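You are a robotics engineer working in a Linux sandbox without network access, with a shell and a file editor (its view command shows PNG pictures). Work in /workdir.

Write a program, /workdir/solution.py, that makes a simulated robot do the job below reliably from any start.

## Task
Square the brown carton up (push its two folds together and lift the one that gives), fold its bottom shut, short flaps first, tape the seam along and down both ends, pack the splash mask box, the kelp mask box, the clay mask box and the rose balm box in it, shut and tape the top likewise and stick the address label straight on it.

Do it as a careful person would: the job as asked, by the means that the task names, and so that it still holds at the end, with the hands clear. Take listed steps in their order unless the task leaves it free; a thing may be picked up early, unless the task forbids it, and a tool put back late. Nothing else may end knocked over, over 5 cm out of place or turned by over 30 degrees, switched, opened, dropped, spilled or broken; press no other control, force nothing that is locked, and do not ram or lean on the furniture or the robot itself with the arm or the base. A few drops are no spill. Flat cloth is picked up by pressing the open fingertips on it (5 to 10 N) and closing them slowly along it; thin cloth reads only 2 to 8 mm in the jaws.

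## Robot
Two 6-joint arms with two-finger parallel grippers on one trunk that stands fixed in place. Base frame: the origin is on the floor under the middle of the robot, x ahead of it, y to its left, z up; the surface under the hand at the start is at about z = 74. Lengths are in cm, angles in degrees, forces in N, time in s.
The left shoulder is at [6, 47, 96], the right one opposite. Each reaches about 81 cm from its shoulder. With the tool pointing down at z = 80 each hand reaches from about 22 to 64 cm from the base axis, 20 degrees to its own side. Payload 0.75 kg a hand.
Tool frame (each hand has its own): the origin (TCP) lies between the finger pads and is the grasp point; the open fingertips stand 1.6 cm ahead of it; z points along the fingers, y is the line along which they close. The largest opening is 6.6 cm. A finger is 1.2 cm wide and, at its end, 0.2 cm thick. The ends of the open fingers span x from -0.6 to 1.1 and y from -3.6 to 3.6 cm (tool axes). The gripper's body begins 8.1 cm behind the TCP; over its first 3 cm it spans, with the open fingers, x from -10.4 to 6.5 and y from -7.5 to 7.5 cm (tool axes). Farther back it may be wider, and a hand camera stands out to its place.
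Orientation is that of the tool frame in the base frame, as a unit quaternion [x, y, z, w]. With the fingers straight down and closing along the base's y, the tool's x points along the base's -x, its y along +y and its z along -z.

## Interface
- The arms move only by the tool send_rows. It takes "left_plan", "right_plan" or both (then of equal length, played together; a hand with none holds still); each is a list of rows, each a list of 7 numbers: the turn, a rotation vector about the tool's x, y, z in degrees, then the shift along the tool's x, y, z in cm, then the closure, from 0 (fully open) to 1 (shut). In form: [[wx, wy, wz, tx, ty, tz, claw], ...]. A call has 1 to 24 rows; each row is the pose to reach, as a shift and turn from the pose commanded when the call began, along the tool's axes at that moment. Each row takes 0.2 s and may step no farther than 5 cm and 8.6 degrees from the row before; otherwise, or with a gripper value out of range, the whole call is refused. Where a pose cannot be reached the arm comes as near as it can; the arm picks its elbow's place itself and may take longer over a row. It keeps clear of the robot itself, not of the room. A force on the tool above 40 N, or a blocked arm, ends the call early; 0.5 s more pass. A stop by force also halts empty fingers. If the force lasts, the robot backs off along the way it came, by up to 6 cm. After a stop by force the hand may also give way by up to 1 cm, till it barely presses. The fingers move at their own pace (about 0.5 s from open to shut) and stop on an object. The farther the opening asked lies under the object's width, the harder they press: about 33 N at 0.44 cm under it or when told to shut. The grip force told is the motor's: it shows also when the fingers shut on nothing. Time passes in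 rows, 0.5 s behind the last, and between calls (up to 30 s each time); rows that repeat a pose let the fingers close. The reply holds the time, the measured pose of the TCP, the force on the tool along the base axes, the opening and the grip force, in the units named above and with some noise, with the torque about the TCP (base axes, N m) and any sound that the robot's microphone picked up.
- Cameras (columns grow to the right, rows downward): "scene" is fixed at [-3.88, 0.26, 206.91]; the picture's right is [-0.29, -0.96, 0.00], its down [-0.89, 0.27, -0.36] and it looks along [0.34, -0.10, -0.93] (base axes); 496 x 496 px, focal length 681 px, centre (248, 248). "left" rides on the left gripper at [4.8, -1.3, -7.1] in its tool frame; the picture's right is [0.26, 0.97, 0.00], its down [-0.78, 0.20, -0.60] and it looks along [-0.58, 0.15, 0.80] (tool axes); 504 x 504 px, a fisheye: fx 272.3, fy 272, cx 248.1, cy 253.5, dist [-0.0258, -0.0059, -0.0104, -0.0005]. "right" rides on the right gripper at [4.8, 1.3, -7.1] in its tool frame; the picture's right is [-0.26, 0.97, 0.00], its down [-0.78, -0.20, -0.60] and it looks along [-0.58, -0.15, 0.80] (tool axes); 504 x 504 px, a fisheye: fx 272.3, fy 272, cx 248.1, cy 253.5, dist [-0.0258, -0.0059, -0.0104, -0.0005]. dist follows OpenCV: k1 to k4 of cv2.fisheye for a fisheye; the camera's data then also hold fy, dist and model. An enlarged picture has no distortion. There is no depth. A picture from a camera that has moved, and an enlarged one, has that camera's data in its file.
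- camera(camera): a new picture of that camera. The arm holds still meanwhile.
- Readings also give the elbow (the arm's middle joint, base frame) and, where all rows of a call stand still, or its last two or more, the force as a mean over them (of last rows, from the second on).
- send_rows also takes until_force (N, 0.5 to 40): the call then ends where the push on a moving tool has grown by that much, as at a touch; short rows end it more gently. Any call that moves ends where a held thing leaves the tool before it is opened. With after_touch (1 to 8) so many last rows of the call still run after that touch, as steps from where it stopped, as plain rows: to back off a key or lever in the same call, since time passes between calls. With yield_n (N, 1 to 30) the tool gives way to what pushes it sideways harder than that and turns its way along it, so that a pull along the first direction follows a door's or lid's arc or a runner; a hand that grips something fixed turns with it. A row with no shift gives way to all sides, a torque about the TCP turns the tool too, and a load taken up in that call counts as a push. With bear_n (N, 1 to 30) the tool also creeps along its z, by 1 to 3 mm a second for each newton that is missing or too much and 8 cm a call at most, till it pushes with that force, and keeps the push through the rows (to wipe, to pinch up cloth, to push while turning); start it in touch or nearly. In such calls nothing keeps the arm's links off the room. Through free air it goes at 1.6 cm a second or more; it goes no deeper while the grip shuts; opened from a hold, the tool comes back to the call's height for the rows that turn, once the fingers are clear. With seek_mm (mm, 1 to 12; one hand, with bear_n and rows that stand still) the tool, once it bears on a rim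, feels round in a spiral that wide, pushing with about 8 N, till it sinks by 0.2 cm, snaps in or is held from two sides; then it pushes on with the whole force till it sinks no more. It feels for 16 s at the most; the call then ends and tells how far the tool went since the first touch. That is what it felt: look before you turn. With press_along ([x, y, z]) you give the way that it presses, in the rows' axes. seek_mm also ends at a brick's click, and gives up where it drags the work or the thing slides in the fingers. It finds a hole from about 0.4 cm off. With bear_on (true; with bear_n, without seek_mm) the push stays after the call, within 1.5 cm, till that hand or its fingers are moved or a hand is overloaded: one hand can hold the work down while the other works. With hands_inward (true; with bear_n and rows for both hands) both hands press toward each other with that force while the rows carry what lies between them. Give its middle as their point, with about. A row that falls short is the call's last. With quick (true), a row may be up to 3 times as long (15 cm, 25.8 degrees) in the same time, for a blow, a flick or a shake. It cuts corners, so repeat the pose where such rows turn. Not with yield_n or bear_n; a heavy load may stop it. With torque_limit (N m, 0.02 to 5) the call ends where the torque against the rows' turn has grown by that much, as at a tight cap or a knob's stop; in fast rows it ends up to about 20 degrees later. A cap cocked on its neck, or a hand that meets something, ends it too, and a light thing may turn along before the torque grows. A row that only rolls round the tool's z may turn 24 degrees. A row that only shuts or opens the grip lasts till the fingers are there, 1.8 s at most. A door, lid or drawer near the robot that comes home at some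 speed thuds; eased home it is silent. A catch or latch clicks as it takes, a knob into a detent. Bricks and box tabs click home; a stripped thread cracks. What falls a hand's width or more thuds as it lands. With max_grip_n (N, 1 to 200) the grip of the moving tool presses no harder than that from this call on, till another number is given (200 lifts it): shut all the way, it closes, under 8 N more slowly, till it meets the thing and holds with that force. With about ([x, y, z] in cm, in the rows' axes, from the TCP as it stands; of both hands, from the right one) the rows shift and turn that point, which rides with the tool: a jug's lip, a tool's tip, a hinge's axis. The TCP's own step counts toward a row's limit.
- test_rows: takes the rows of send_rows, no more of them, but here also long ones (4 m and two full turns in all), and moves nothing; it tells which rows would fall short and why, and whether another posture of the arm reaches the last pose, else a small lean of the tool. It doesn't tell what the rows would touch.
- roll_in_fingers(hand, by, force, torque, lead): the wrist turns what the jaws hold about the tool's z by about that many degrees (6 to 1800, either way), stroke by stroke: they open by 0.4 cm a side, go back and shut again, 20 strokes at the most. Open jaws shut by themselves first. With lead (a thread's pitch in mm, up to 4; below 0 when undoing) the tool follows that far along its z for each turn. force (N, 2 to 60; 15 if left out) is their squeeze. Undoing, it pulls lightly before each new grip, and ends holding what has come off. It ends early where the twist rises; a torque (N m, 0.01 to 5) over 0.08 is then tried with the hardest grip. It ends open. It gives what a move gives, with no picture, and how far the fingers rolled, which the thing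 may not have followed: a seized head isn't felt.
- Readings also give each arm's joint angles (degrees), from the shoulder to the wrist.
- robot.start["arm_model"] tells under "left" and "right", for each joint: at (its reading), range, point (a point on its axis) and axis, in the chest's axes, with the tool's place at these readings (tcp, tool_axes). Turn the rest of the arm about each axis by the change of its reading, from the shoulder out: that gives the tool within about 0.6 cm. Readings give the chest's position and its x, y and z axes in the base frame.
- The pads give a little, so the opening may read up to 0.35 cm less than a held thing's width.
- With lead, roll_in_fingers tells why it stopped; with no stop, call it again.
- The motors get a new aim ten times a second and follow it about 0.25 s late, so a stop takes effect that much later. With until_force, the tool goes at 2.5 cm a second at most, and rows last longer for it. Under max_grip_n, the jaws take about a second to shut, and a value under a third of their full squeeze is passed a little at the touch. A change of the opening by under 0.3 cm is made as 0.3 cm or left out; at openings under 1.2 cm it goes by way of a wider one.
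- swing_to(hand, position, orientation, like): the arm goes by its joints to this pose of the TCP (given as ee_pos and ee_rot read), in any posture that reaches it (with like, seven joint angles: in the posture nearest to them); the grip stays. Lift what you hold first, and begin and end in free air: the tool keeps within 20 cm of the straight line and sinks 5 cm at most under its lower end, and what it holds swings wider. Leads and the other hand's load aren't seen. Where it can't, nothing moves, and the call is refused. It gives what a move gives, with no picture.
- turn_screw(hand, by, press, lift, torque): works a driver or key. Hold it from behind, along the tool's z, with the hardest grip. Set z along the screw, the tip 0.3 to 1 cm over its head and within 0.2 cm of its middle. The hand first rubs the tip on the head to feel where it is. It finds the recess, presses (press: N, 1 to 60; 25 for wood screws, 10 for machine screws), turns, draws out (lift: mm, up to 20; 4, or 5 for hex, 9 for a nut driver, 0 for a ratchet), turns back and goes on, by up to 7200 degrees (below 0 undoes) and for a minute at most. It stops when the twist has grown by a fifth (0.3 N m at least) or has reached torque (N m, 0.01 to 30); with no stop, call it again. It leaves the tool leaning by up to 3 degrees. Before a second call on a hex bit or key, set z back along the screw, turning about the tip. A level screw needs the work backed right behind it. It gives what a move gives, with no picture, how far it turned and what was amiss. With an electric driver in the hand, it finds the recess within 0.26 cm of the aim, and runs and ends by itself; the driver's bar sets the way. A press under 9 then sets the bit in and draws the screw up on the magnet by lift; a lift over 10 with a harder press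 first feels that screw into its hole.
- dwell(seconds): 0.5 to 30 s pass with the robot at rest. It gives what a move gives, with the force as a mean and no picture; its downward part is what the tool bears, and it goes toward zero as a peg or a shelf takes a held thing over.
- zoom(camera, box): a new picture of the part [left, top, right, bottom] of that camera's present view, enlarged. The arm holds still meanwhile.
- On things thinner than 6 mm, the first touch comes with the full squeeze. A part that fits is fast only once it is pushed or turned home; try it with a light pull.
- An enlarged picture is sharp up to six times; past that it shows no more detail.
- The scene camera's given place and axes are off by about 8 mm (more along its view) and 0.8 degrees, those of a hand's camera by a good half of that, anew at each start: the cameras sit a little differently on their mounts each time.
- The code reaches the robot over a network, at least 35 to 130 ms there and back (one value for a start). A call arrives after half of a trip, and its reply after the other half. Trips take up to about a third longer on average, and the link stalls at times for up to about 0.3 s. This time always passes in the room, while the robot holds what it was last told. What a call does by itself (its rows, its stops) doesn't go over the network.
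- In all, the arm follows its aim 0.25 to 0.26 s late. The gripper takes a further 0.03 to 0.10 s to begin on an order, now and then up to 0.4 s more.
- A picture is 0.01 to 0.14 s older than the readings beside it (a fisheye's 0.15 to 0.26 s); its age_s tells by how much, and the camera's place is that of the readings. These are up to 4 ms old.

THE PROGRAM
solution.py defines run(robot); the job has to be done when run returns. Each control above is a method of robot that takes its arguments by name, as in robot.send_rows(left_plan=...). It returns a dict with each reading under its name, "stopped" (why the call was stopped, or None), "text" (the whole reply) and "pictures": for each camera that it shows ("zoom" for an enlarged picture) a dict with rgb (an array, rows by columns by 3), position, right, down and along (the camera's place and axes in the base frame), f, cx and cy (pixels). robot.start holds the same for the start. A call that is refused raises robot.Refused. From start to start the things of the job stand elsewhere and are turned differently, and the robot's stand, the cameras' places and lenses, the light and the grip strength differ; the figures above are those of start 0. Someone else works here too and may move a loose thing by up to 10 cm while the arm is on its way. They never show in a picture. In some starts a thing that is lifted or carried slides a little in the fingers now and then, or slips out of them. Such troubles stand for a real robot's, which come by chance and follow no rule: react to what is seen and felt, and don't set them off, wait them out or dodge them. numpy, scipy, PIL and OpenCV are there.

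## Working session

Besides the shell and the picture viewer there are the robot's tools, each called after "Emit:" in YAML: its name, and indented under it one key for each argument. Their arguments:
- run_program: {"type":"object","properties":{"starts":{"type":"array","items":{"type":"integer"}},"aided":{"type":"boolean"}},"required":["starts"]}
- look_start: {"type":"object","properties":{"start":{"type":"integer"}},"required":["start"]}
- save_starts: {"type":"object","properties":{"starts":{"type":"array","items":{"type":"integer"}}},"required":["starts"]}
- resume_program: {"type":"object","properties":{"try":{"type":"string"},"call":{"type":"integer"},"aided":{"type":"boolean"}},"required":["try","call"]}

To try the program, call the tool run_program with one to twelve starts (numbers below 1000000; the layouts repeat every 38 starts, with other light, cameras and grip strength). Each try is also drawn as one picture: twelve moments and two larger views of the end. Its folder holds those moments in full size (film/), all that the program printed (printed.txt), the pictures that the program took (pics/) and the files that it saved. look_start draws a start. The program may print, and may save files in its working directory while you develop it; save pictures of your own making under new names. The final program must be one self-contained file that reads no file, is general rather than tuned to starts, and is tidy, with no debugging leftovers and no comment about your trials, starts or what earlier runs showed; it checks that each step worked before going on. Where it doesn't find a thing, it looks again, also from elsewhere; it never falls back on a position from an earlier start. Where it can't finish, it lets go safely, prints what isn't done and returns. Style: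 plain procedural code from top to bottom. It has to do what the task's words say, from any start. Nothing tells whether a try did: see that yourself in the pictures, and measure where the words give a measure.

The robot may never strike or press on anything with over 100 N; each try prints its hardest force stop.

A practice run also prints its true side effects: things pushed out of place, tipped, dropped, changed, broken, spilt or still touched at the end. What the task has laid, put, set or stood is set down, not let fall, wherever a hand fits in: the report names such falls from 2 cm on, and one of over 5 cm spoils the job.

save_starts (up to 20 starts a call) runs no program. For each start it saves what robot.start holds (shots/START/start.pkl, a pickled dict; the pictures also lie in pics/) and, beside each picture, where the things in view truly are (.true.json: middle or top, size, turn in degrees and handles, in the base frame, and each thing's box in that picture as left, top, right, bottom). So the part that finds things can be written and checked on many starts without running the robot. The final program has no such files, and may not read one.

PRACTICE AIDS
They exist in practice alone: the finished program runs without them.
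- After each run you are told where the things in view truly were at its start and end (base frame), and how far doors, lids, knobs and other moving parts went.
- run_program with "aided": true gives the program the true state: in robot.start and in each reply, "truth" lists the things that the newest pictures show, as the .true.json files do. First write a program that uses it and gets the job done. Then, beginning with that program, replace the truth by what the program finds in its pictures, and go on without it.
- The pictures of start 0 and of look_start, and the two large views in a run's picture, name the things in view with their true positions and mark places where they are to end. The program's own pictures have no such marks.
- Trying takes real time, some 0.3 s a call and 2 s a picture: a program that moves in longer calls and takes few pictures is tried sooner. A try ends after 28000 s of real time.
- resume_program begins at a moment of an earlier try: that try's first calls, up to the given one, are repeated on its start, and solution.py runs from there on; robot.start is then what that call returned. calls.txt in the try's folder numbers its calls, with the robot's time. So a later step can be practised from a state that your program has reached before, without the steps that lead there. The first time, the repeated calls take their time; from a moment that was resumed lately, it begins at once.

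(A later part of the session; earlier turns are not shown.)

```bash
cd /workdir; cat /tmp/o1 /tmp/o2 | cut -d' ' -f1,10-; cat dev/final.py
```

```text
153 cart 0.50/0.39 feed 0.59/0.43 gun 0.71/0.26 rose 0.74/0.54 kelp 0.67/0.42 spla 0.58/0.40 clay 0.59/0.36 near 27.3 worst 0.9 cpu 94
191 cart 0.48/0.37 feed 0.61/0.35 gun 0.70/0.21 rose 0.70/0.61 kelp 0.70/0.35 spla 0.59/0.32 clay 0.60/0.29 near 27.2 worst 0.7 cpu 110
229 cart 0.49/0.35 feed 0.57/0.33 gun 0.71/0.24 rose 0.66/0.58 kelp 0.70/0.36 clay 0.55/0.31 spla 0.51/0.34 near 27.2 worst 0.7 cpu 106
192 cart 0.50/0.36 feed 0.66/0.45 gun 0.67/0.28 rose 0.61/0.58 kelp 0.74/0.47 spla 0.65/0.50 clay 0.69/0.44 near 21.8 worst 1.0 cpu 108
194 cart 0.56/0.35 feed 0.60/0.42 gun 0.70/0.30 spla 0.75/0.48 kelp 0.77/0.47 clay 0.70/0.36 rose 0.63/0.46 near 27.0 worst 0.4 cpu 119
199 cart 0.58/0.34 feed 0.61/0.45 gun 0.68/0.27 clay 0.72/0.51 rose 0.71/0.59 spla 0.68/0.46 kelp 0.68/0.46 near 26.8 worst 0.4 cpu 113
195 cart 0.55/0.38 feed 0.62/0.43 gun 0.72/0.36 clay 0.69/0.55 spla 0.69/0.53 kelp 0.75/0.43 rose 0.63/0.37 near 22.4 worst 0.7 cpu 97
198 cart 0.52/0.37 feed 0.58/0.44 gun 0.76/0.33 spla 0.66/0.46 kelp 0.67/0.35 rose 0.60/0.36 clay 0.56/0.31 near 27.3 worst 0.2 cpu 110
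193 cart 0.60/0.38 feed 0.65/0.44 gun 0.70/0.22 clay 0.67/0.40 kelp 0.65/0.47 rose 0.54/0.47 spla 0.64/0.43 near 21.9 worst 0.5 cpu 107
200 cart 0.54/0.38 feed 0.63/0.46 gun 0.68/0.33 rose 0.71/0.62 spla 0.69/0.42 clay 0.70/0.49 kelp 0.71/0.49 near 27.7 worst 0.6 cpu 106
196 cart 0.53/0.39 feed 0.66/0.48 gun 0.68/0.30 kelp 0.74/0.48 rose 0.71/0.46 clay 0.70/0.29 spla 0.67/0.45 near 22.9 worst 0.9 cpu 121
197 cart 0.55/0.36 feed 0.58/0.40 gun 0.69/0.30 spla 0.72/0.48 kelp 0.73/0.39 clay 0.69/0.33 rose 0.63/0.34 near 26.8 worst 0.5 cpu 112
"""Sets a flat carton up, tapes its bottom, packs four boxes, tapes its top and labels it.

Lengths are in cm, angles in degrees, forces in N. All places are true places in the base frame:
the joints' zero errors and the cameras' mounts are measured first and allowed for from then on.
"""
from itertools import compress, permutations, product
from types import SimpleNamespace

import cv2
import numpy as np
from scipy.sparse import coo_matrix
from scipy.sparse.csgraph import connected_components
from scipy.linalg import block_diag
from scipy.spatial import ConvexHull
from scipy.spatial.transform import Rotation

X, Y, Z = np.eye(3)
TABLE = 74.0
SIDE = {'left': 1, 'right': -1}
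HANDS = tuple(SIDE)
OTHER = {'left': 'right', 'right': 'left'}
S = SimpleNamespace()  # what the program knows at the moment


class Failed(Exception):
    """A step that can't be finished."""


class Slipped(Failed):
    """A thing has slipped out of the fingers."""


# ---------------------------------------------------------------- geometry

def vec(*values):
    return np.array(values, float)


def norm(v):
    return float(np.linalg.norm(v))


def unit(v):
    return v / np.linalg.norm(v, axis=-1, keepdims=True)


def sin(angle):
    return np.sin(np.radians(angle))


def cos(angle):
    return np.cos(np.radians(angle))


def wrap(angle, period=360):
    return (angle + period / 2) % period - period / 2


def heading(yaw):
    return vec(cos(yaw), sin(yaw), 0)


def yaw_of(v):
    return float(np.degrees(np.arctan2(v[1], v[0])))


def turn(rotvec):
    return Rotation.from_rotvec(rotvec, degrees=True).as_matrix()


def rotvec(matrix):
    return Rotation.from_matrix(matrix).as_rotvec(degrees=True)


def about_x(angle):
    c, s = cos(angle), sin(angle)
    return np.array([[1, 0, 0], [0, c, -s], [0, s, c]])


def about_y(angle):
    c, s = cos(angle), sin(angle)
    return np.array([[c, 0, s], [0, 1, 0], [-s, 0, c]])


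def about_z(angle):
    c, s = cos(angle), sin(angle)
    return np.array([[c, -s, 0], [s, c, 0], [0, 0, 1]])


def tool(along, x):
    """The tool's axes with the fingers pointing `along` and the camera's side toward `x`."""
    z = unit(along)
    y = unit(np.cross(z, x))
    return np.column_stack([np.cross(y, z), y, z])


def jaws(along, y):
    """The tool's axes with the fingers pointing `along` and closing along `y`."""
    return tool(along, np.cross(y, along))


def by_tip(tip, axes):
    """The tool's pose that puts the middle of the fingertips at `tip`."""
    return tip - axes @ TIP, axes


def attach(frame, pose):
    return frame[0] + frame[1] @ pose[0], frame[1] @ pose[1]


def invert(pose):
    return -pose[1].T @ pose[0], pose[1].T


# ---------------------------------------------------------------- the arms

TIP = vec(0.25, 0, 1.6)
UPPER, FORE, WRIST = vec(5.95, 0, 30), 30.0, 20.0
REACH = norm(UPPER) + FORE
LIMITS = np.array([[-175, 175], [-104, 70], [2, 178], [-175, 175], [12, 126], [-175, 175]])
FRICTION = vec(0.33, 0.68, 0.52, 0.25, 0.25, 0.35)  # how far each joint trails its aim
STIFFNESS = vec(1.4, 5.4, 4.5, 0.68, 1.6, 0.4)  # N m a degree


def shoulder(hand):
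    return vec(6, 47 * SIDE[hand], 96)


def chain(hand, q):
    """The tool's pose, the joints' axes and a point on each axis."""
    s, base = -SIDE[hand], shoulder(hand)
    r1 = about_z(s * q[0])
    elbow = base + r1 @ about_y(q[1]) @ UPPER
    r3 = r1 @ about_y(q[1] + q[2])
    wrist = elbow + r3[:, 2] * FORE
    r4 = r3 @ about_z(s * q[3])
    axes = r4 @ about_y(q[4]) @ about_z(s * q[5])
    return ((wrist + axes[:, 2] * WRIST, axes),
            np.array([s * Z, r1[:, 1], r1[:, 1], s * r3[:, 2], r4[:, 1], s * axes[:, 2]]),
            np.array([base, base, elbow, wrist, wrist, wrist]))


def forward(hand, q):
    return chain(hand, q)[0]


def slack(hand, pose):
    """How much farther the arm could stretch at this pose."""
    return REACH - norm(pose[0] - WRIST * pose[1][:, 2] - shoulder(hand))


def inverse(hand, pose):
    """The joint angles, with the wrist bent the usual way; an arm that falls short is stretched."""
    s, upper = -SIDE[hand], norm(UPPER)
    w = pose[0] - WRIST * pose[1][:, 2] - shoulder(hand)
    d = min(norm(w), REACH - 0.5)
    crank = np.arctan2(UPPER[0], UPPER[2])
    q2 = np.arctan2(norm(w[:2]), w[2]) - np.arccos((upper ** 2 + d * d - FORE ** 2) / (2 * upper * d))
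    q3 = np.arccos((d * d - upper ** 2 - FORE ** 2) / (2 * upper * FORE))
    m = (about_z(yaw_of(w)) @ about_y(np.degrees(q2 + q3))).T @ pose[1]
    return np.degrees([s * np.arctan2(w[1], w[0]), q2 - crank, q3 + crank, s * np.arctan2(m[1, 2], m[0, 2]),
                       np.arccos(np.clip(m[2, 2], -1, 1)), s * np.arctan2(m[2, 1], -m[2, 0])])


def leeway(hand, poses):
    """How far the arm keeps from its limits on the way through these poses; 5 degrees count as 1 cm."""
    path = poses[:1] + [p for a, b in zip(poses, poses[1:]) for p in between(a, b, count_steps(a, b, 12, 25))]
    q = np.array([inverse(hand, pose) for pose in path])
    if np.abs(np.diff(q, axis=0)).max(initial=0) > 100:
        return -10
    return min((q - LIMITS[:, 0]).min() / 5, (LIMITS[:, 1] - q).min() / 5, *(slack(hand, pose) for pose in path))


def leaning(hand, tip, axes, spare=2.5, most=25):
    """The pose with the fingertips at `tip`, leant toward the shoulder as far as the reach asks for."""
    pivot = unit(np.cross(axes[:, 2], tip - shoulder(hand)))
    for angle in range(most + 1):
        pose = by_tip(tip, turn(angle * pivot) @ axes)
        if slack(hand, pose) > spare:
            break
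    return pose


def levers(hand, q):
    """How the hand's working point shifts (m) for a radian of each joint."""
    (place, axes), joint_axes, points = chain(hand, q)
    return np.cross(joint_axes, place + axes @ S.point[hand] - points) / 100


def read_joints(hand, reply):
    return np.delete(np.array(reply[hand + '_joint angles'], float), 2)


def read_pose(hand, reply):
    return vec(*reply[hand + '_ee_pos']), Rotation.from_quat(reply[hand + '_ee_rot']).as_matrix()


def true_pose(hand, reply, zero):
    """Where the tool is, given the joints' zero errors."""
    q = read_joints(hand, reply)
    (p, axes), (p0, axes0), (p1, axes1) = read_pose(hand, reply), forward(hand, q), forward(hand, q + zero)
    return p + p1 - p0, axes1 @ axes0.T @ axes


def joints(hand):
    return read_joints(hand, S.reply) + S.zero[hand]


def pose_of(hand):
    return true_pose(hand, S.reply, S.zero[hand])


def tip_of(hand):
    place, axes = pose_of(hand)
    return place + axes @ TIP


def lag(hand):
    """How far the hand's working point is from its aim."""
    place, axes = pose_of(hand)
    return S.aim[hand][0] - place + (S.aim[hand][1] - axes) @ S.point[hand]


def width(hand):
    return S.reply[hand + '_width']


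def take(reply):
    S.reply = reply
    S.heard += reply.get('heard') or ''


def begin(robot):
    S.robot, S.reply, S.heard = robot, robot.start, ''
    S.zero = {hand: np.zeros(6) for hand in HANDS}
    S.mount = {camera: np.zeros(6) for camera in HANDS + ('scene',)}
    S.claw, S.point = {hand: 0.0 for hand in HANDS}, {hand: TIP for hand in HANDS}
    S.load, S.hold, S.packed, S.carrying, S.borrowed = {hand: [] for hand in HANDS}, {}, [], {}, False
    S.table, S.shape, S.spot, S.parts, S.stuck, S.taped, S.barred = TABLE, dict(SHAPES), {}, {}, [], set(), set()
    S.aim, S.order, S.lead, S.push, S.nudge, S.peeled = {}, {}, {}, {}, 0.0, False
    for hand in HANDS:
        forget(hand)


def forget(hand):
    """Takes the hand's present pose for its aim."""
    S.aim[hand], S.order[hand] = pose_of(hand), read_pose(hand, S.reply)
    S.lead[hand], S.push[hand] = np.zeros(6), np.zeros(3)


def order_for(hand, q, lead, push):
    """The pose to command so that the soft joints come to q while the working point gives that push."""
    return forward(hand, q - S.zero[hand] + lead + levers(hand, q) @ push / STIFFNESS)


def between(a, b, n):
    swing = rotvec(b[1] @ a[1].T)
    return [(a[0] + (b[0] - a[0]) * k / n, turn(swing * k / n) @ a[1]) for k in range(1, n + 1)]


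def count_steps(a, b, step, angle):
    return max(1, int(np.ceil(max(norm(b[0] - a[0]) / step, norm(rotvec(b[1] @ a[1].T)) / angle) - 1e-6)))


def send(paths, claws=None, pushes=None, **options):
    """Plays a list of poses for each hand together; pushes are eased in. False if it was stopped."""
    n = max(len(path) for path in paths.values())
    S.claw.update(claws or {})
    rows = {hand: [] for hand in paths}
    last = {hand: (inverse(hand, S.aim[hand]), S.order[hand]) for hand in paths}
    for k in range(n):
        now = {}
        for hand, path in paths.items():
            q = inverse(hand, path[min(k, len(path) - 1)])
            S.lead[hand] = np.clip(S.lead[hand] + 3 * (q - last[hand][0]), -FRICTION, FRICTION)
            if pushes and hand in pushes:
                S.push[hand] = S.push[hand] + (pushes[hand] - S.push[hand]) / (n - k)
            now[hand] = q, order_for(hand, q, S.lead[hand], S.push[hand])
        parts = max(count_steps(last[hand][1], now[hand][1], 4.9, 8.5) for hand in paths)
        for hand in paths:
            rows[hand] += between(last[hand][1], now[hand][1], parts)
        last = now
    for first in range(0, len(next(iter(rows.values()))), 24):
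        plans, batch = {}, {hand: rows[hand][first:first + 24] for hand in paths}
        for hand in paths:
            place, axes = S.order[hand]
            plans[hand + '_plan'] = [[*rotvec(axes.T @ a).tolist(), *(axes.T @ (p - place)).tolist(),
                                      float(S.claw[hand])] for p, a in batch[hand]]
        take(S.robot.send_rows(**plans, **options))
        S.order.update({hand: batch[hand][-1] for hand in paths})
        stopped = S.reply['stopped'] or any('out of reach' in key for key in S.reply)
        for hand in HANDS if stopped else ():
            forget(hand)
        for hand, name in S.carrying.items():
            if width(hand) < 1 or 'left the tool' in str(stopped):
                raise Slipped(f'the {name} slipped out of the fingers')
        if stopped:
            return False
    S.aim.update({hand: path[-1] for hand, path in paths.items()})
    return True


def move(goals, step=4.0, angle=7.0, hold=0, **options):
    """Moves the hands together on straight lines; each goal is a pose or a list of poses."""
    goals = {hand: goal if isinstance(goal, list) else [goal] for hand, goal in goals.items()}
    paths = {hand: [S.aim[hand]] for hand in goals}
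    for poses in zip(*goals.values()):
        n = max(count_steps(path[-1], pose, step, angle) for path, pose in zip(paths.values(), poses))
        for path, pose in zip(paths.values(), poses):
            path += between(path[-1], pose, n)
    return send({hand: path[1:] + path[-1:] * hold for hand, path in paths.items()}, **options)


def shifted(pose, by):
    return pose[0] + by, pose[1]


def shift(hand, by, **options):
    return move({hand: shifted(S.aim[hand], by)}, **options)


def grip(hand, claw, force=200):
    send({hand: [S.aim[hand]]}, {hand: claw}, max_grip_n=force)


def dwell(seconds):
    take(S.robot.dwell(seconds=seconds))


def settle(*hands, within=0.15, tries=3):
    """Takes up the lag of hands that stand in free air."""
    for _ in range(tries):
        off = [hand for hand in hands if norm(lag(hand)) > within
               or norm(rotvec(S.aim[hand][1] @ pose_of(hand)[1].T)) > 0.8]
        if not off:
            return
        for hand in off:
            q = inverse(hand, pose_of(hand))
            S.order[hand] = order_for(hand, q, S.lead[hand], S.push[hand])
            rest = inverse(hand, S.aim[hand]) - q
            S.lead[hand] = np.where(np.abs(rest) > 0.08, FRICTION * np.sign(rest), S.lead[hand])
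        send({hand: [S.aim[hand]] for hand in off})


def go(goals, **options):
    """Moves through free air and ends on the spot; an arm that falls short on the way goes on once more."""
    if not move(goals, **options) and (S.reply['stopped'] or not move(goals, **options)):
        raise Failed('a hand met something on its way')
    settle(*goals)


def needed_push(hand, most):
    """The push that would take up the hand's lag."""
    arm = levers(hand, joints(hand))
    give = 100 * arm.T @ np.diag(np.radians(1 / STIFFNESS)) @ arm
    push = S.push[hand] + 0.8 * np.linalg.solve(give + 0.08 * np.eye(3), lag(hand))
    return push * min(1, most / (norm(push) + 1e-9))


def work(goals, most, step=1.0, angle=5.0, snags=0):
    """Follows lists of poses against a load, with the push that it takes but `most` at the most.
    It goes on past so many stops."""
    for poses in zip(*goals.values()):
        snags -= not move(dict(zip(goals, poses)), step, angle, pushes={h: needed_push(h, most) for h in goals})
        if snags < 0:
            return False
    return True


def ease(*hands):
    """Takes the push off."""
    send({hand: [S.aim[hand]] * 2 for hand in hands}, pushes={hand: np.zeros(3) for hand in hands})


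def joint_path(hand, postures):
    """The poses on the way from the hand's aim through these postures, straight in the joints."""
    path, a = [], inverse(hand, S.aim[hand])
    for b in postures:
        n, part = 0, None
        while not part or any(count_steps(p, q, 4.2, 7.5) > 1 for p, q in zip(part, part[1:])):
            n += 1 + n // 4
< truncated lines 395-2199 >
...""Opens the carton wide where both hands reach into it and packs the boxes."""
    if max(S.upper[0], S.upper[2]) > -15:
        slide_carton(S.packing - SPIN)
    spread_flaps(S.packing)
    for name in BOXES:
        pack(name)
    for name in BOXES:
        S.parts[name] = []


# ---------------------------------------------------------------- the label

PINCH = 4.3  # from the label's middle to the fingertips that hold it


def label_pose(frame, back, height, pitch, skew):
    """The left fingertips, one over the other, behind the label's middle and pitched down."""
    return by_tip(frame[0] + frame[1] @ vec(-PINCH - back, 0, height),
                  frame[1] @ about_y(pitch) @ about_z(skew) @ jaws(X, Z))


def label_on_feeder():
    return attach(on_table('feeder', S.spot['feeder']), (LABEL_ON_FEEDER, about_z(90)))


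def label_on_carton():
    """The label's place: lengthwise in the middle of the top, between the seam and the far long edge."""
    return attach(carton_frame(), (vec(0, 3.3, TOP), np.eye(3)))


def peeling_way(skew, pitch):
    """The left hand's poses to the label's free end, and from there upward till it is off the feeder."""
    return [label_pose(label_on_feeder(), back, height, max(pitch, least), skew) for back, height, least in
            ((5, 9, 20), (4, 0.5, 0), (0, 0.1, 0), (-0.3, 1.5, 22), (-1.3, 4, 28), (-2.8, 7.5, 30), (-2.8, 17, 28))]


def laying_way(skew):
    """The left hand's poses that set the label's far end down first and then the rest, and that leave it."""
    return [label_pose(label_on_carton(), back, height, 32, skew) for back, height in
            ((-3, 13), (-3, 7.5), (-1.5, 5), (-0.5, 2.8), (-0.1, 1.4), (0, 1.1), (3.5, 1.1), (7, 8))]


def label_grip():
    """The room, the skew and the pitch with which the left hand takes the label best."""
    options = []
    for pitch, skew in product((15, 19, 23), (0, -10, 10, -20)):
        way = peeling_way(skew, pitch)
        options.append((min(1.5, leeway('left', way + laying_way(skew)),
                            *(clearance(limb('left', pose), others('feeder')) for pose in way[:4])), skew, pitch))
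    return max(options, key=lambda option: option[0])


def see_label(frame, views):
    """How far the label is turned from that pose, or None if it isn't there."""
    x, support = max((fit(lambda x: [(LABEL, frame[0] + frame[1] @ vec(*x[:2], 0), frame[1] @ about_z(x[2] + 90))],
                          (along, 0, 0), (0.8, 0.8, 4), views) for along in (0, -2, 2)), key=lambda result: result[1])
    return x[2] if support > 0.6 else None


def pressing_pose(along, height=0.0):
    place, axes = label_on_carton()
    return leaning('right', place + axes @ vec(along, 0, 0.2 + height), axes @ tool(0.15 * Y - Z, -X))


def press_label(along):
    go({'right': [pressing_pose(along, 5), pressing_pose(along, 1.2)]})
    move({'right': pressing_pose(along)}, step=0.5, hold=2, pushes={'right': -8 * Z})


def rub_label(along):
    move({'right': pressing_pose(along)}, step=0.8, hold=2)
    ease('right')
    shift('right', 5 * Z)


def peel_label(skew, pitch):
    """Peels the label off the feeder and brings it over the carton. False if it stayed on the feeder."""
    seen = S.spot['feeder']
    park('right')
    grip('left', 0.6)
    travel('left', peeling_way(skew, pitch)[0])
    if not confirm('feeder', glance(label_on_feeder()[0], 16, 'left')) or norm(S.spot['feeder'][:2] - seen[:2]) > 2:
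        return False
    way = peeling_way(skew, pitch)
    go({'left': way[1]}, step=2)
    go({'left': way[2]}, step=1)
    grip('left', 1)
    move({'left': way[3:]}, step=0.8, angle=5)
    go({'left': laying_way(skew)[0]}, step=2.5)
    return see_label(label_on_feeder(), glance(label_on_feeder()[0], 16)) is None


def lay_label(skew):
    """Lays the held label on the carton and rubs it down."""
    way = laying_way(skew)
    move({'left': way[1:5]}, step=0.7)
    grip('right', 0.55)
    travel('right', pressing_pose(3, 8))
    press_label(3)
    send({'left': [way[5]] * 2}, {'left': 0.78})
    move({'left': way[6]}, step=0.5)
    move({'left': way[7]}, step=1.5)
    park('left')
    rub_label(-5.4)
    press_label(0)
    rub_label(5.4)


def stick_label():
    """Slides the carton aside if it bars the way to the feeder, labels it and looks at the label."""
    for _ in range(0 if S.peeled else 4):
        if label_grip()[0] < 1:
            slide_carton(S.taping + vec(0, -7, 6))
        room, skew, pitch = label_grip()
        if room < -0.5:
            raise Failed('the left hand has no room at the feeder')
        S.peeled = peel_label(skew, pitch)
        if S.peeled:
            lay_label(skew)
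            break
    turned = see_label(label_on_carton(), see_carton())
    if turned is None or abs(turned) > 10:
        raise Failed('the label is not straight on the carton')


# ---------------------------------------------------------------- planning the room

def needs(ways, cartons):
    """The room that is left, by the arms' limits and the things that must stay, when the hands go
    these ways, each with its opening, and the carton takes up these parts; and the space that it takes."""
    room = min([6] + [leeway(hand, way) for hand, _, way in ways])
    space = cartons + [part for _, opening, way in ways for pose in way for part in hand_parts(pose, opening)]
    if room > 0 and space:
        as_read = [part for hand, opening, way in ways for pose in way
                   for part in hand_parts(forward(hand, inverse(hand, pose) - S.zero[hand]), opening)]
        room = min(room, gap_between(space, others('carton', *(set(BOXES) - set(S.stuck)))),
                   off_platform(cloud(cartons + as_read)) + 0.4)
    return room, space


def stood(x, stance, upper=OPEN):
    return placed(carton_shape(stance, 90, upper), *standing(x, stance))


def turning_needs(x):
    steps = overturning_way(x)
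    steps = [apart(steps[0], 3), *steps[::2], apart(steps[-1], 3)]
    rolling = [part for roll in (30, 60, 120, 150) for part in placed(
        carton_parts(90, SHUT, OPEN), vec(*x[:2], S.table + 24), about_z(x[2]) @ about_y(-roll))]
    return needs([(hand, 6.6, [poses[hand] for poses in steps]) for hand in HANDS], stood(x, 'upright') + rolling)


def squaring_needs(x):
    frame = standing(x, 'on its side')
    left = [fold_pose(frame, 'left', corner, 0, *off) for corner, *off in ((0, 2, 9), (0, 2), (86,), (86, 2, 1.5), (86, 12, 18))]
    right = [fold_pose(frame, 'right', *step) for step in ((2, HOOK, 2, 9), (0, HOOK, 2), (45, FORK), (90, FORK), (134, FORK))]
    ways = [('left', 0, left), ('right', FORK, right)]
    cartons = placed(lying(2), *frame)
    if hardest_squeeze(frame) < 15.5:
        return -1, []
    if needs(ways, cartons)[0] > 0:
        way, frames = standing_way(frame, 90, standing(S.taping - SPIN, 'on its flaps'))
        ways.append(('left', 4.6, way))
        cartons += [part for pose in frames[::2] for part in placed(carton_parts(90, OPEN, OPEN), *pose)]
    return needs(ways, cartons)


def dragging_needs(start, end):
    """The flat carton is first slid and then turned."""
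    legs = [(a, b) for a, b in zip((start, vec(*end[:2], start[2])), (vec(*end[:2], start[2]), end)) if norm(b - a) > 1]
    return needs([(hand, 6.6, way) for leg in legs for hand, way in dragging_ways(*leg).items()],
                 [part for leg in legs for x in on_the_way(*leg)[1:] for part in model_of('carton')(x)])


def squaring_spot():
    """The nearest spot to drag the flat carton to, from which the hands can square it and stand it up."""
    here = S.spot['carton']
    spots = [vec(x, y, here[2] + turned) for x in np.arange(S.near + 8, 56, 2.0) for y in np.arange(-20, 8, 2.0)
             for turned in (0, 12, -12, 24, -24, 36, -36)]
    spots.sort(key=lambda x: norm(x[:2] - here[:2]) + abs(x[2] - here[2]))
    for least, x in product((1.1, 0.6, 0.3), spots):
        if squaring_needs(x)[0] > least and dragging_needs(here, x)[0] > least - 0.6:
            return x
    raise Failed('there is no place to square the carton up')


def plan():
    """Chooses where the carton is taped, turned over and packed; the space for all that is kept free."""
    S.home = S.spot['gun']
    if not gun_grip(S.home):
        raise Failed('the tape gun is out of reach')
    S.taping = vec(max(40, S.near + 10.5), -10.5, -34)
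    spots = [vec(x, y, yaw) for x in np.arange(max(38, S.near + 7), 45, 1.5) for y in range(-12, -1, 2)
             for yaw in (0, 5, -5)]
    S.turning = max(spots, key=lambda x: min(2.5, turning_needs(x)[0]) - 0.02 * norm(x - vec(41, -6, 0)))
    spots = [vec(max(37, S.near + 8.5), y, -27) for y in range(-2, -11, -1)]
    S.packing = max(spots, key=lambda x: min(2, needs([], stood(x, 'upright') + stood(x - SPIN, 'upright'))[0]))
    S.open_carton = stood(S.packing, 'upright', (-42, 0, -42, 0))
    S.open_carton += [part for off in corners((-1, 1), (-1.2, 1.2), [0]) for part in placed(S.open_carton[4:8], vec(*off), np.eye(3))]
    stops = [S.taping - SPIN, S.taping + SPIN, S.turning, S.packing - SPIN, S.packing, S.taping]
    S.later = turning_needs(S.turning)[1] + hand_parts(gun_grip(S.home), 6.6) \
        + [part for leg in zip(stops, stops[1:]) for x in on_the_way(*leg) for part in stood(x, 'upright')[:4]] \
        + [part for along, lean in ((WALL_WAY + 4, -5), (-WALL_WAY, 48), (-WALL_WAY - 5, 24))
           for part in placed(GUN, *gun_frame(standing(S.taping, 'upright'), vec(along, 0, -1), lean))]
    choices = []
    for S.row in (1, -1):
        S.packings = {name: packings(standing(S.packing, 'upright'), S.open_carton, name, 2) for name in BOXES}
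        hands = [len({option[0] for option in options}) for options in S.packings.values()]
        choices.append((min(hands), sum(hands) + sum(packable(name, S.spot[name]) for name in BOXES), S.row, S.packings))
    S.row, S.packings = max(choices, key=lambda choice: choice[:3])[2:]


def make_room(needed, later):
    """Moves the boxes out of the space that is needed now. Where it can be done they go to spots
    that aren't needed later either and from which they can be packed. Returns those left in the way."""
    handed = []
    for _ in range(16):
        loose = [name for name in BOXES if name not in S.packed]
        in_way = [name for name in loose if gap_between(S.parts[name], needed) < 0.5]
        astray = in_way + [name for name in loose if name not in in_way
                           and (gap_between(S.parts[name], later) < 0.5 or not packable(name, S.spot[name]))]
        if any(shift_box(name, needed + later, packable) for name in astray) \
                or any(drag_box(name) for name in astray if not grips_at(name, S.spot[name])):
            continue
        handed.append(next((name for name in astray + loose * bool(in_way) if name not in handed and hand_over(name)), None))
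        if handed[-1]:
            shift_box(handed[-1], needed + later, lambda name, x: x[1] < -20 and packable(name, x))
        elif not any(shift_box(name, keep_out) for keep_out in (needed + later, needed) for name in in_way):
            break
    return [name for name in in_way if gap_between(S.parts[name], needed) < 0.25]


# ---------------------------------------------------------------- the job

def square_carton():
    """Drags the flat carton to where both hands reach it, clears the space round it and squares it up."""
    for _ in range(14):
        here = S.spot['carton']
        if abs(S.corner - 90) < 10:
            return
        room, space = squaring_needs(here)
        if room > 0.25 or S.corner > 8:
            S.stuck = make_room(space, S.later)
            if not S.stuck:
                lift_fold()
        else:
            x = squaring_spot()
            S.stuck = make_room(dragging_needs(here, x)[1], squaring_needs(x)[1] + S.later)
            if not S.stuck:
                drag_carton(vec(*x[:2], here[2]) if norm(x[:2] - here[:2]) > 3 else x)
    raise Failed('the carton does not stay square')


def shut_bottom():
    if S.stance == 'on its side':
        stand_carton(S.taping - SPIN)
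    if make_room(S.later, []):
        raise Failed('there is no room to work')
    fold_flaps(S.taping)


def free_hands():
    """Lifts both hands clear and puts down what they still hold."""
    dwell(1)
    for hand, name in list(S.carrying.items()):
        if width(hand) < 1:
            S.spot[name] = attach(pose_of(hand), invert(S.hold[hand]))[0] * vec(1, 1, 0)
            let_go(hand, 0.75)
    for hand in HANDS:
        if hand not in S.carrying and width(hand) < 1:
            grip(hand, 0.75)
        move({hand: shifted(pose_of(hand), 8 * Z)}, step=2, pushes={hand: 0 * Z})
        settle(hand)
    for hand, name in list(S.carrying.items()):
        park(OTHER[hand])
        if name == 'gun':
            return_gun()
        else:
            set_down(name, hand, S.spot[name])
    park(*HANDS)


def recover():
    """After a mishap: frees the hands, looks at the carton, seeks what has fallen and takes a box
    that has fallen onto something down."""
    free_hands()
    if not hasattr(S, 'packings'):
        return
    see_carton(flaps=() if S.stance in ('on its side', *S.taped) else range(4))
    for name in RESTS:
        if name not in S.parts:
            seek(name)
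    for name in [name for name in BOXES if name not in S.packed]:
        S.packings[name] = packings(standing(S.packing, 'upright'), S.open_carton, name, 2)
        for _ in range(3):
            if perched(name) and not shift_box(name, S.later + S.parts['carton'], packable):
                shift_box(name, S.parts['carton'])
        if perched(name):
            raise Failed(f'the {name} has fallen where the fingers cannot take it')


STEPS = [('find the things', survey), ('plan the room', plan), ('square the carton up', square_carton),
         ('fold its bottom shut', shut_bottom), ('tape the bottom', tape_seam), ('turn the carton over', turn_over),
         ('pack the boxes', pack_boxes), ('fold the top shut', lambda: fold_flaps(S.packing)),
         ('tape the top', tape_seam), ('stick the label on', stick_label)]


def attempt(step):
    """Does a step; after a mishap it recovers and tries again."""
    failures = 0
    for tries in range(12):
        try:
            if tries:
                recover()
            step()
            return True
        except (Failed, S.robot.Refused) as trouble:
            print(f'Trouble: {trouble}.')
            failures += not isinstance(trouble, Slipped)
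            if failures == 4:
                break
    try:
        free_hands()
    except (Failed, S.robot.Refused) as trouble:
        print(f'Trouble in freeing the hands: {trouble}.')
    return False


def run(robot):
    begin(robot)
    for k, (text, step) in enumerate(STEPS):
        if not attempt(step):
            print('Not done: ' + ', '.join(text for text, _ in STEPS[k:]) + '.')
            return
    park(*HANDS)
    print('The carton is packed, taped and labelled.')
```

```bash
cd /workdir && wc -l src/*.py && cat src/d_things.py
```

```text
   390 src/a_motion.py
   299 src/b_vision.py
   132 src/c_fit.py
   325 src/d_things.py
   199 src/e_boxes.py
   264 src/f_carton.py
    82 src/g_flaps.py
   102 src/h_over.py
   294 src/i_tape.py
   161 src/j_pack.py
   118 src/k_label.py
   222 src/l_plan.py
  2588 total


# ---------------------------------------------------------------- the things of the job

def placed(parts, place, axes):
    return [(shape, place + axes @ own, axes @ own_axes) for shape, own, own_axes in parts]


def rigid(*shapes):
    return [(shape, np.zeros(3), np.eye(3)) for shape in shapes]


def cuboid(length, breadth, height):
    return block((-length / 2, length / 2), (-breadth / 2, breadth / 2), (-height / 2, height / 2))


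CARD, LENGTH, BREADTH, FLAP = 0.37, 22.0, 14.9, 7.55
HINGE = (5.55, 5.2)  # from the carton's middle to the creases of its long and its short flaps
WALLS = [cuboid(size + CARD, CARD, 2 * hinge) for size, hinge in zip((LENGTH, BREADTH), HINGE)]
FLAPS = [block((0.3 - size / 2, size / 2 - 0.3), (-CARD / 2, CARD / 2), (0, FLAP)) for size in (LENGTH, BREADTH)]
OPEN, SHUT = (0,) * 4, (90,) * 4


def carton_parts(corner, upper, lower):
    """Walls, upper flaps and lower flaps round the carton's middle, with x along it and z through it;
    each four begin at -y and go round by +x."""
    half, side = LENGTH / 2 * X, BREADTH / 2 * heading(corner)
    rim = [-half - side, half - side, half + side, side - half]
    walls, flaps = [], {1: [], -1: []}
    for k in range(4):
        axes = about_z(yaw_of(rim[(k + 1) % 4] - rim[k]))
        middle = (rim[k] + rim[(k + 1) % 4] - CARD * axes[:, 1]) / 2
        walls.append((WALLS[k % 2], middle, axes))
        for end, angle in ((1, upper[k]), (-1, lower[k])):
            along = end * Z * cos(angle) + axes[:, 1] * sin(angle)
            flaps[end].append((FLAPS[k % 2], middle + end * HINGE[k % 2] * Z, tool(along, axes[:, 0])))
    return walls + flaps[1] + flaps[-1]


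def lying(corner):
    """The carton on its side, with the middle of the wall that it lies on for its origin."""
    return placed(carton_parts(corner, OPEN, OPEN), BREADTH / 2 * vec(cos(corner), 0, sin(corner)) + CARD * Z,
                  np.column_stack([X, Z, -Y]))


def box_shape(size):
    return rigid(cuboid(*size)), size[2] / 2, np.arange(0, 180, 6.0 if size[0] > 10 else 9.0)


BOXES = {'splash mask box': (15, 4.7, 4.7), 'kelp mask box': (10.5, 5.5, 3.6),
         'clay mask box': (5.6, 5.6, 4.6), 'rose balm box': (7.8, 4.8, 3.2)}
LABEL = cuboid(7.6, 11.4, 0.03)
LABEL_ON_FEEDER = vec(0, -2.6, 7.5)
ROLLER, ROLLER_RADIUS = vec(11.0, -5.87, 0), 1.25
GUN = rigid(drum(0, 0, 5.45, (-2.4, 2.4), 18), drum(0, 0, 3.9, (-2.45, 2.45), 14),
            drum(*ROLLER[:2], ROLLER_RADIUS, (-2.4, 2.4), 12),
            solid(corners((-18.65, -6), (-3.8, -1.6), (-1.2, 1.2)) + corners((-18.65, -6), (-3.3, -2.1), (-1.75, 1.75))))
# each thing's parts, how high its origin lies over the table, and the turns to try in looking for it
SHAPES = {'carton': (lying(2), 0, np.arange(-150, -29, 3.0)),
          'feeder': (rigid(block((-6, 6), (-5.6, 5.6), (0, 7.45))) + [(LABEL, LABEL_ON_FEEDER, np.eye(3))],
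                     0, np.arange(-150, -29, 6.0)),
          'gun': (GUN, 2.9, np.arange(-60, 61, 4.0)),
          **{name: box_shape(size) for name, size in BOXES.items()}}
# how the things that are carried may lie after a fall
RESTS = {**{name: [box_shape(size) for size in sorted(set(permutations(sizes))) if size[0] >= size[1] and size[2] < 6]
            for name, sizes in BOXES.items()}, 'gun': [(GUN, 2.9, np.arange(-180, 180, 6.0))]}
GUN_RESTS = [(0, 0), (0, 180), (-6.4, 90), (-22, -90)]  # its pitch and roll on either face and on either edge
STANCES = {'on its side': 0, 'on its flaps': HINGE[0] + FLAP, 'upright': HINGE[0] + CARD / 2}


def carton_shape(stance, corner, upper):
    if stance == 'on its side':
        return lying(corner)
    return carton_parts(corner, upper, OPEN if stance == 'on its flaps' else SHUT)


def size_of(name):
    """A box's length, breadth and height as it lies."""
    return np.ptp(S.shape[name][0][0][0].corners, axis=0)


def standing(x, stance):
    """The carton's pose in that stance, given its x, y and yaw."""
    return vec(x[0], x[1], S.table + STANCES[stance]), about_z(x[2])


def on_table(name, x):
    """A thing's pose, given its x, y and yaw and, if it doesn't lie level on the table, its lift, pitch and roll."""
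    lift, pitch, roll = [*x[3:], 0, 0, 0][:3]
    return vec(x[0], x[1], S.table + S.shape[name][1] + lift), about_z(x[2]) @ about_y(pitch) @ about_x(roll)


def perched(name):
    return len(S.spot[name]) > 3


def model_of(name):
    return lambda x: placed(S.shape[name][0], *on_table(name, x))


def note(name, x):
    level = (np.abs(x[3:]) < vec(0.6, 7, 7)[:len(x) - 3]).all()
    S.spot[name] = vec(*x[:3] if level else x)
    S.parts[name] = model_of(name)(S.spot[name])


def note_carton(x, stance, corner, upper):
    S.stance, S.corner, S.upper = stance, corner, list(upper)
    S.shape['carton'] = carton_shape(stance, corner, upper), STANCES[stance], x[2] + np.arange(-45, 46, 3.0)
    note('carton', x[:3])


def others(*names):
    return [part for name, parts in S.parts.items() if name not in names for part in parts]


# ---------------------------------------------------------------- keeping clear

def cloud(parts):
    return np.vstack([place + shape.points @ axes.T for shape, place, axes in parts])


def gaps(points, parts):
    """How far each point is from the nearest of the parts, at the least."""
    gap = np.full(points.shape[:-1], np.inf)
    for shape, place, axes in parts:
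        gap = np.minimum(gap, ((points - place) @ (axes @ shape.planes[:, :3].T) + shape.planes[:, 3]).max(-1))
    return gap


def gap_between(a, b):
    """How far two lists of parts are apart; more than 6 cm counts as 6."""
    one, other = (np.array([[*(place + axes @ shape.middle), shape.radius] for shape, place, axes in parts])
                  .reshape(-1, 4) for parts in (a, b))
    near = np.linalg.norm(one[:, None, :3] - other[:, :3], axis=2) < one[:, 3:] + other[:, 3] + 6
    a, b = list(compress(a, near.any(1))), list(compress(b, near.any(0)))
    return min(6, gaps(cloud(a), b).min(), gaps(cloud(b), a).min()) if a else 6


def off_platform(points):
    """How far the points keep from the robot's platform and from the posts of its shoulders."""
    post = np.hypot(points[:, 0] - 6, np.abs(points[:, 1]) - 47) - 10.5
    return min(np.maximum(points[:, 0] - 17.7, points[:, 2] - 83.6).min(), np.maximum(post, points[:, 2] - 101).min())


def clearance(parts, around):
    """How far the parts keep from those around them, the table and the robot's platform."""
    points = cloud(parts)
    return min(gap_between(parts, around), points[:, 2].min() - S.table, off_platform(points))


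def limb(hand, pose):
    """The hand at this pose, with its forearm and with what it holds."""
    return hand_parts(pose, width(hand)) + placed(S.load[hand], *pose) + links(hand, inverse(hand, pose))[1:]


def raised(q, by):
    return q + by * vec(0, -1, 0.3, 0, 0, 0)


def travel(hand, pose):
    """Takes a hand to a pose by the joints, as high as it must to keep clear of everything."""
    other = OTHER[hand]
    around = others() + limb(other, S.aim[other]) + links(other, joints(other))
    start, goal = inverse(hand, S.aim[hand]), inverse(hand, pose)
    room = [clearance(limb(hand, forward(hand, q)), around) for q in (start, goal)]
    needed = min(2.8, *room) - 0.3
    ways = [[]] + [way for by in (10, 22, 35) for way in (
        [raised(start, by)], [raised(goal, by)], [raised(start, by), raised(goal, by)])]
    ways.append([raised(start, 30), AWAY, raised(goal, 30)])
    above = [inverse(hand, shifted(end, 8 * Z)) for end in (S.aim[hand], pose)]
    exits = [[inverse(hand, shifted(S.aim[hand], 4 * heading(yaw) + up * Z)) for up in (1, 10)] for yaw in range(0, 360, 90)]
    ways += [above[:1] + way + above[1:] for way in ways] + [first + way for first in exits for way in ways[:4]]
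    for least, way in product((needed, min(needed, 0.8), min(needed, 0.2)) if room[1] > -0.5 else (), ways):
        if all(clearance(limb(hand, p), around) > least for p in joint_path(hand, way + [goal])):
            swing({hand: way + [goal]})
            return
    raise Failed(f'the {hand} hand has no free way')


def park(*hands):
    for hand in hands:
        travel(hand, forward(hand, AWAY))


# ---------------------------------------------------------------- finding things

ZONES = [vec(48, y, TABLE) for y in (20, -20, -58)]
FOUND = 0.42  # the support that a thing has where it truly is, at the least


def watching(hand, target, back, height, side=0):
    """A pose from which the hand's camera sees the target, from about its shoulder's side."""
    toward = heading(yaw_of(shoulder(hand) - target) + side)
    return looking(hand, target + back * toward + height * Z, target, toward)


def look_round(middle, radius, sides):
    """Pictures of a part of the table from the scene camera and from the nearer hand."""
    park(*HANDS)
    views, hand = [overview(middle, radius + 6)], 'left' if middle[1] > 0 else 'right'
    grip(hand, 0)
    for side in sides:
        poses = [watching(hand, middle, back, 42, side) for back in range(12, 40, 3)]
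        travel(hand, next((pose for pose in poses if leeway(hand, [pose]) > 1), poses[-1]))
        dwell(0.5)
        views.append(picture(hand))
    park(hand)
    return middle, radius, views


def best_match(name, zones, shapes, count):
    """Searches zones of the table, each a middle, a radius and pictures, for a thing in one of the shapes.
    Returns the support, the spot and the shape that fit best."""
    model, around, results = model_of(name), others(name, 'others'), [(0, None, S.shape[name])]
    views = [view for zone in zones for view in zone[2]]
    for shape, (middle, radius, pictures) in product(shapes, zones):
        S.shape[name] = shape
        for guess in search(model, middle, radius, shape[2], pictures, count):
            x, support = fit(model, guess, (0.5, 0.5, 4, 0.7, 7, 7)[:len(guess)], views, around, (1, 0.2))
            points = cloud(model(x))
            inner = points if len(x) == 3 else (points + points.mean(0)) / 2
            if (np.mean(gaps(inner, around) < 0.3) < 0.1 and np.mean(gaps(points, S.parts['others']) < 0) < 0.4
                    and points[:, 2].min() > S.table - 0.8):
                results.append((support, x, shape))
    S.shape[name] = results[0][2]
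    support, x, _ = max(results, key=lambda result: result[0]) #dev
    log('find', name, x, '%.2f' % support, 'next', ['%.2f' % r[0] for r in sorted(results[1:], key=lambda r: -r[0]) if norm(r[1][:2] - x[:2]) > 3][:1], 'cpu %d' % time.process_time()) #dev
    return max(results, key=lambda result: result[0])


def find(name, zones, shapes, least, count):
    """Notes where a thing fits best. False if its support there is under the least."""
    support, x, shape = best_match(name, zones, shapes, count)
    if support > least:
        S.shape[name] = shape
        note(name, x)
    return support > least


def fallen(name, tilts, levels):
    """A thing's shapes after a fall: with these pitches and rolls, and its lowest point at these levels."""
    tilts = [vec(*tilt) + rest for tilt in tilts for rest in (GUN_RESTS if name == 'gun' else [0])]
    return [(parts, height, [(yaw, level - height - (cloud(parts) @ (about_y(pitch) @ about_x(roll))[2]).min(), pitch, roll)
                             for yaw, level, (pitch, roll) in product(yaws, levels, tilts)])
            for parts, height, yaws in RESTS[name]]


def seek(name):
    """Looks for a thing near where it was, also on top of others or leaning on them; then all over the
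    table from other sides."""
    shapes, count = fallen(name, [(0, 0)], [0.1]) if name in RESTS else [S.shape[name]], 24 if name == 'gun' else 8
    if name in S.spot:
        middle = vec(*S.spot[name][:2], S.table)
        zone = look_round(middle, 16, (0, -60, 60))
        if find(name, [zone], shapes, 0.56 if name in RESTS else FOUND, count):
            return
        tops = {round((cloud([part])[:, 2].max() - S.table) / 1.8) * 1.8
                for part in others(name) if gaps(middle + Z * np.arange(25)[:, None], [part]).min() < 8}
        tilts = [tilt for tilt in product(range(-36, 37, 18), repeat=2) if np.abs(tilt).sum() < 40]
        if name in RESTS and find(name, [(middle, 12, zone[2])], fallen(name, tilts, {0, *tops}), FOUND, 40):
            return
    if not find(name, [look_round(middle, 24, (0, 80, -80)) for middle in ZONES], shapes, FOUND, count):
        raise Failed(f'the {name} is not to be seen')


def measure(name, views):
    """Measures a thing anew. False if it isn't in its place."""
    x, support = fit(model_of(name), S.spot[name], (0.7, 0.7, 4, 0.4, 4, 4)[:len(S.spot[name])], views,
                     others(name, 'others'))
    if support > FOUND:
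        note(name, x)
    return support > FOUND


def confirm(name, views):
    """Measures a thing anew. False if it had gone from its place and had to be sought."""
    if measure(name, views):
        return True
    seek(name)
    if name in BOXES and perched(name):
        raise Failed(f'the {name} does not lie flat on the table')
    return False


def glance(target, radius, *hands):
    dwell(0.5)
    return [overview(target, radius)] + [picture(hand) for hand in hands]


def other_things(height):
    """Hulls round the landmarks over that height that belong to none of the job's things."""
    points = S.landmarks[(np.abs(S.landmarks - vec(60, 0, S.table + height + 16)) < vec(40, 90, 16)).all(1)]
    points = points[gaps(points, others('others')) > 2]
    group = connected_components(np.linalg.norm(points - points[:, None], axis=2) < 7, False)[1]
    rim = np.array(corners((-1.5, 1.5), (-1.5, 1.5), (1.5,)))
    tops = [(points[group == k][:, None] + rim).reshape(-1, 3) for k in np.flatnonzero(np.bincount(group) > 3)]
    hulls = [np.vstack([top, top * vec(1, 1, 0) + S.table * Z]) for top in tops]
    return rigid(*(solid(hull[ConvexHull(hull).vertices]) for hull in hulls))


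def survey():
    """Finds the job's things, the table's height and near edge, and what else stands about."""
    views = calibrate()
    zones = [look_round(middle, 24, (-50, 50)) for middle in ZONES]
    fresh, heights = [view for zone in zones for view in zone[2]], []
    S.parts['others'] = other_things(9)
    doubt = {name: 1 - best_match(name, zones[:2], [SHAPES[name]], 14)[0] for name in BOXES}
    for name in sorted(SHAPES, key=lambda name: doubt.get(name, 0)):
        if not find(name, zones[1:] if name == 'gun' else zones[:2], [SHAPES[name]], 0.48 if name in BOXES else FOUND, 14):
            seek(name)
        heights.append(S.table + fit(model_of(name), (*S.spot[name][:3], 0), (0.3, 0.3, 0.5, 0.3), views + fresh,
                                     others(name, 'others'))[0][3])
        S.table = np.median(heights)
    log('heights', vec(*heights)) #dev
    for name in SHAPES:
        confirm(name, fresh)
    note_carton(S.spot['carton'], 'on its side', 2, OPEN)
    rim = block((0, 0.01), (-65, 10), (-0.01, 0))
    S.near = max((fit(lambda x: [(rim, vec(x[0], 0, S.table), about_z(x[1]))], (x, 0), (0.6, 1),
                      views + fresh, others('others'), (1, 0.2)) for x in np.arange(20, 37, 1.5)),
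                 key=lambda result: result[1])[0][0]
    points = cloud(others('others'))
    S.span = points[:, 1].min(), points[:, 1].max() + 4
    S.parts['others'] = other_things(0.5)
```

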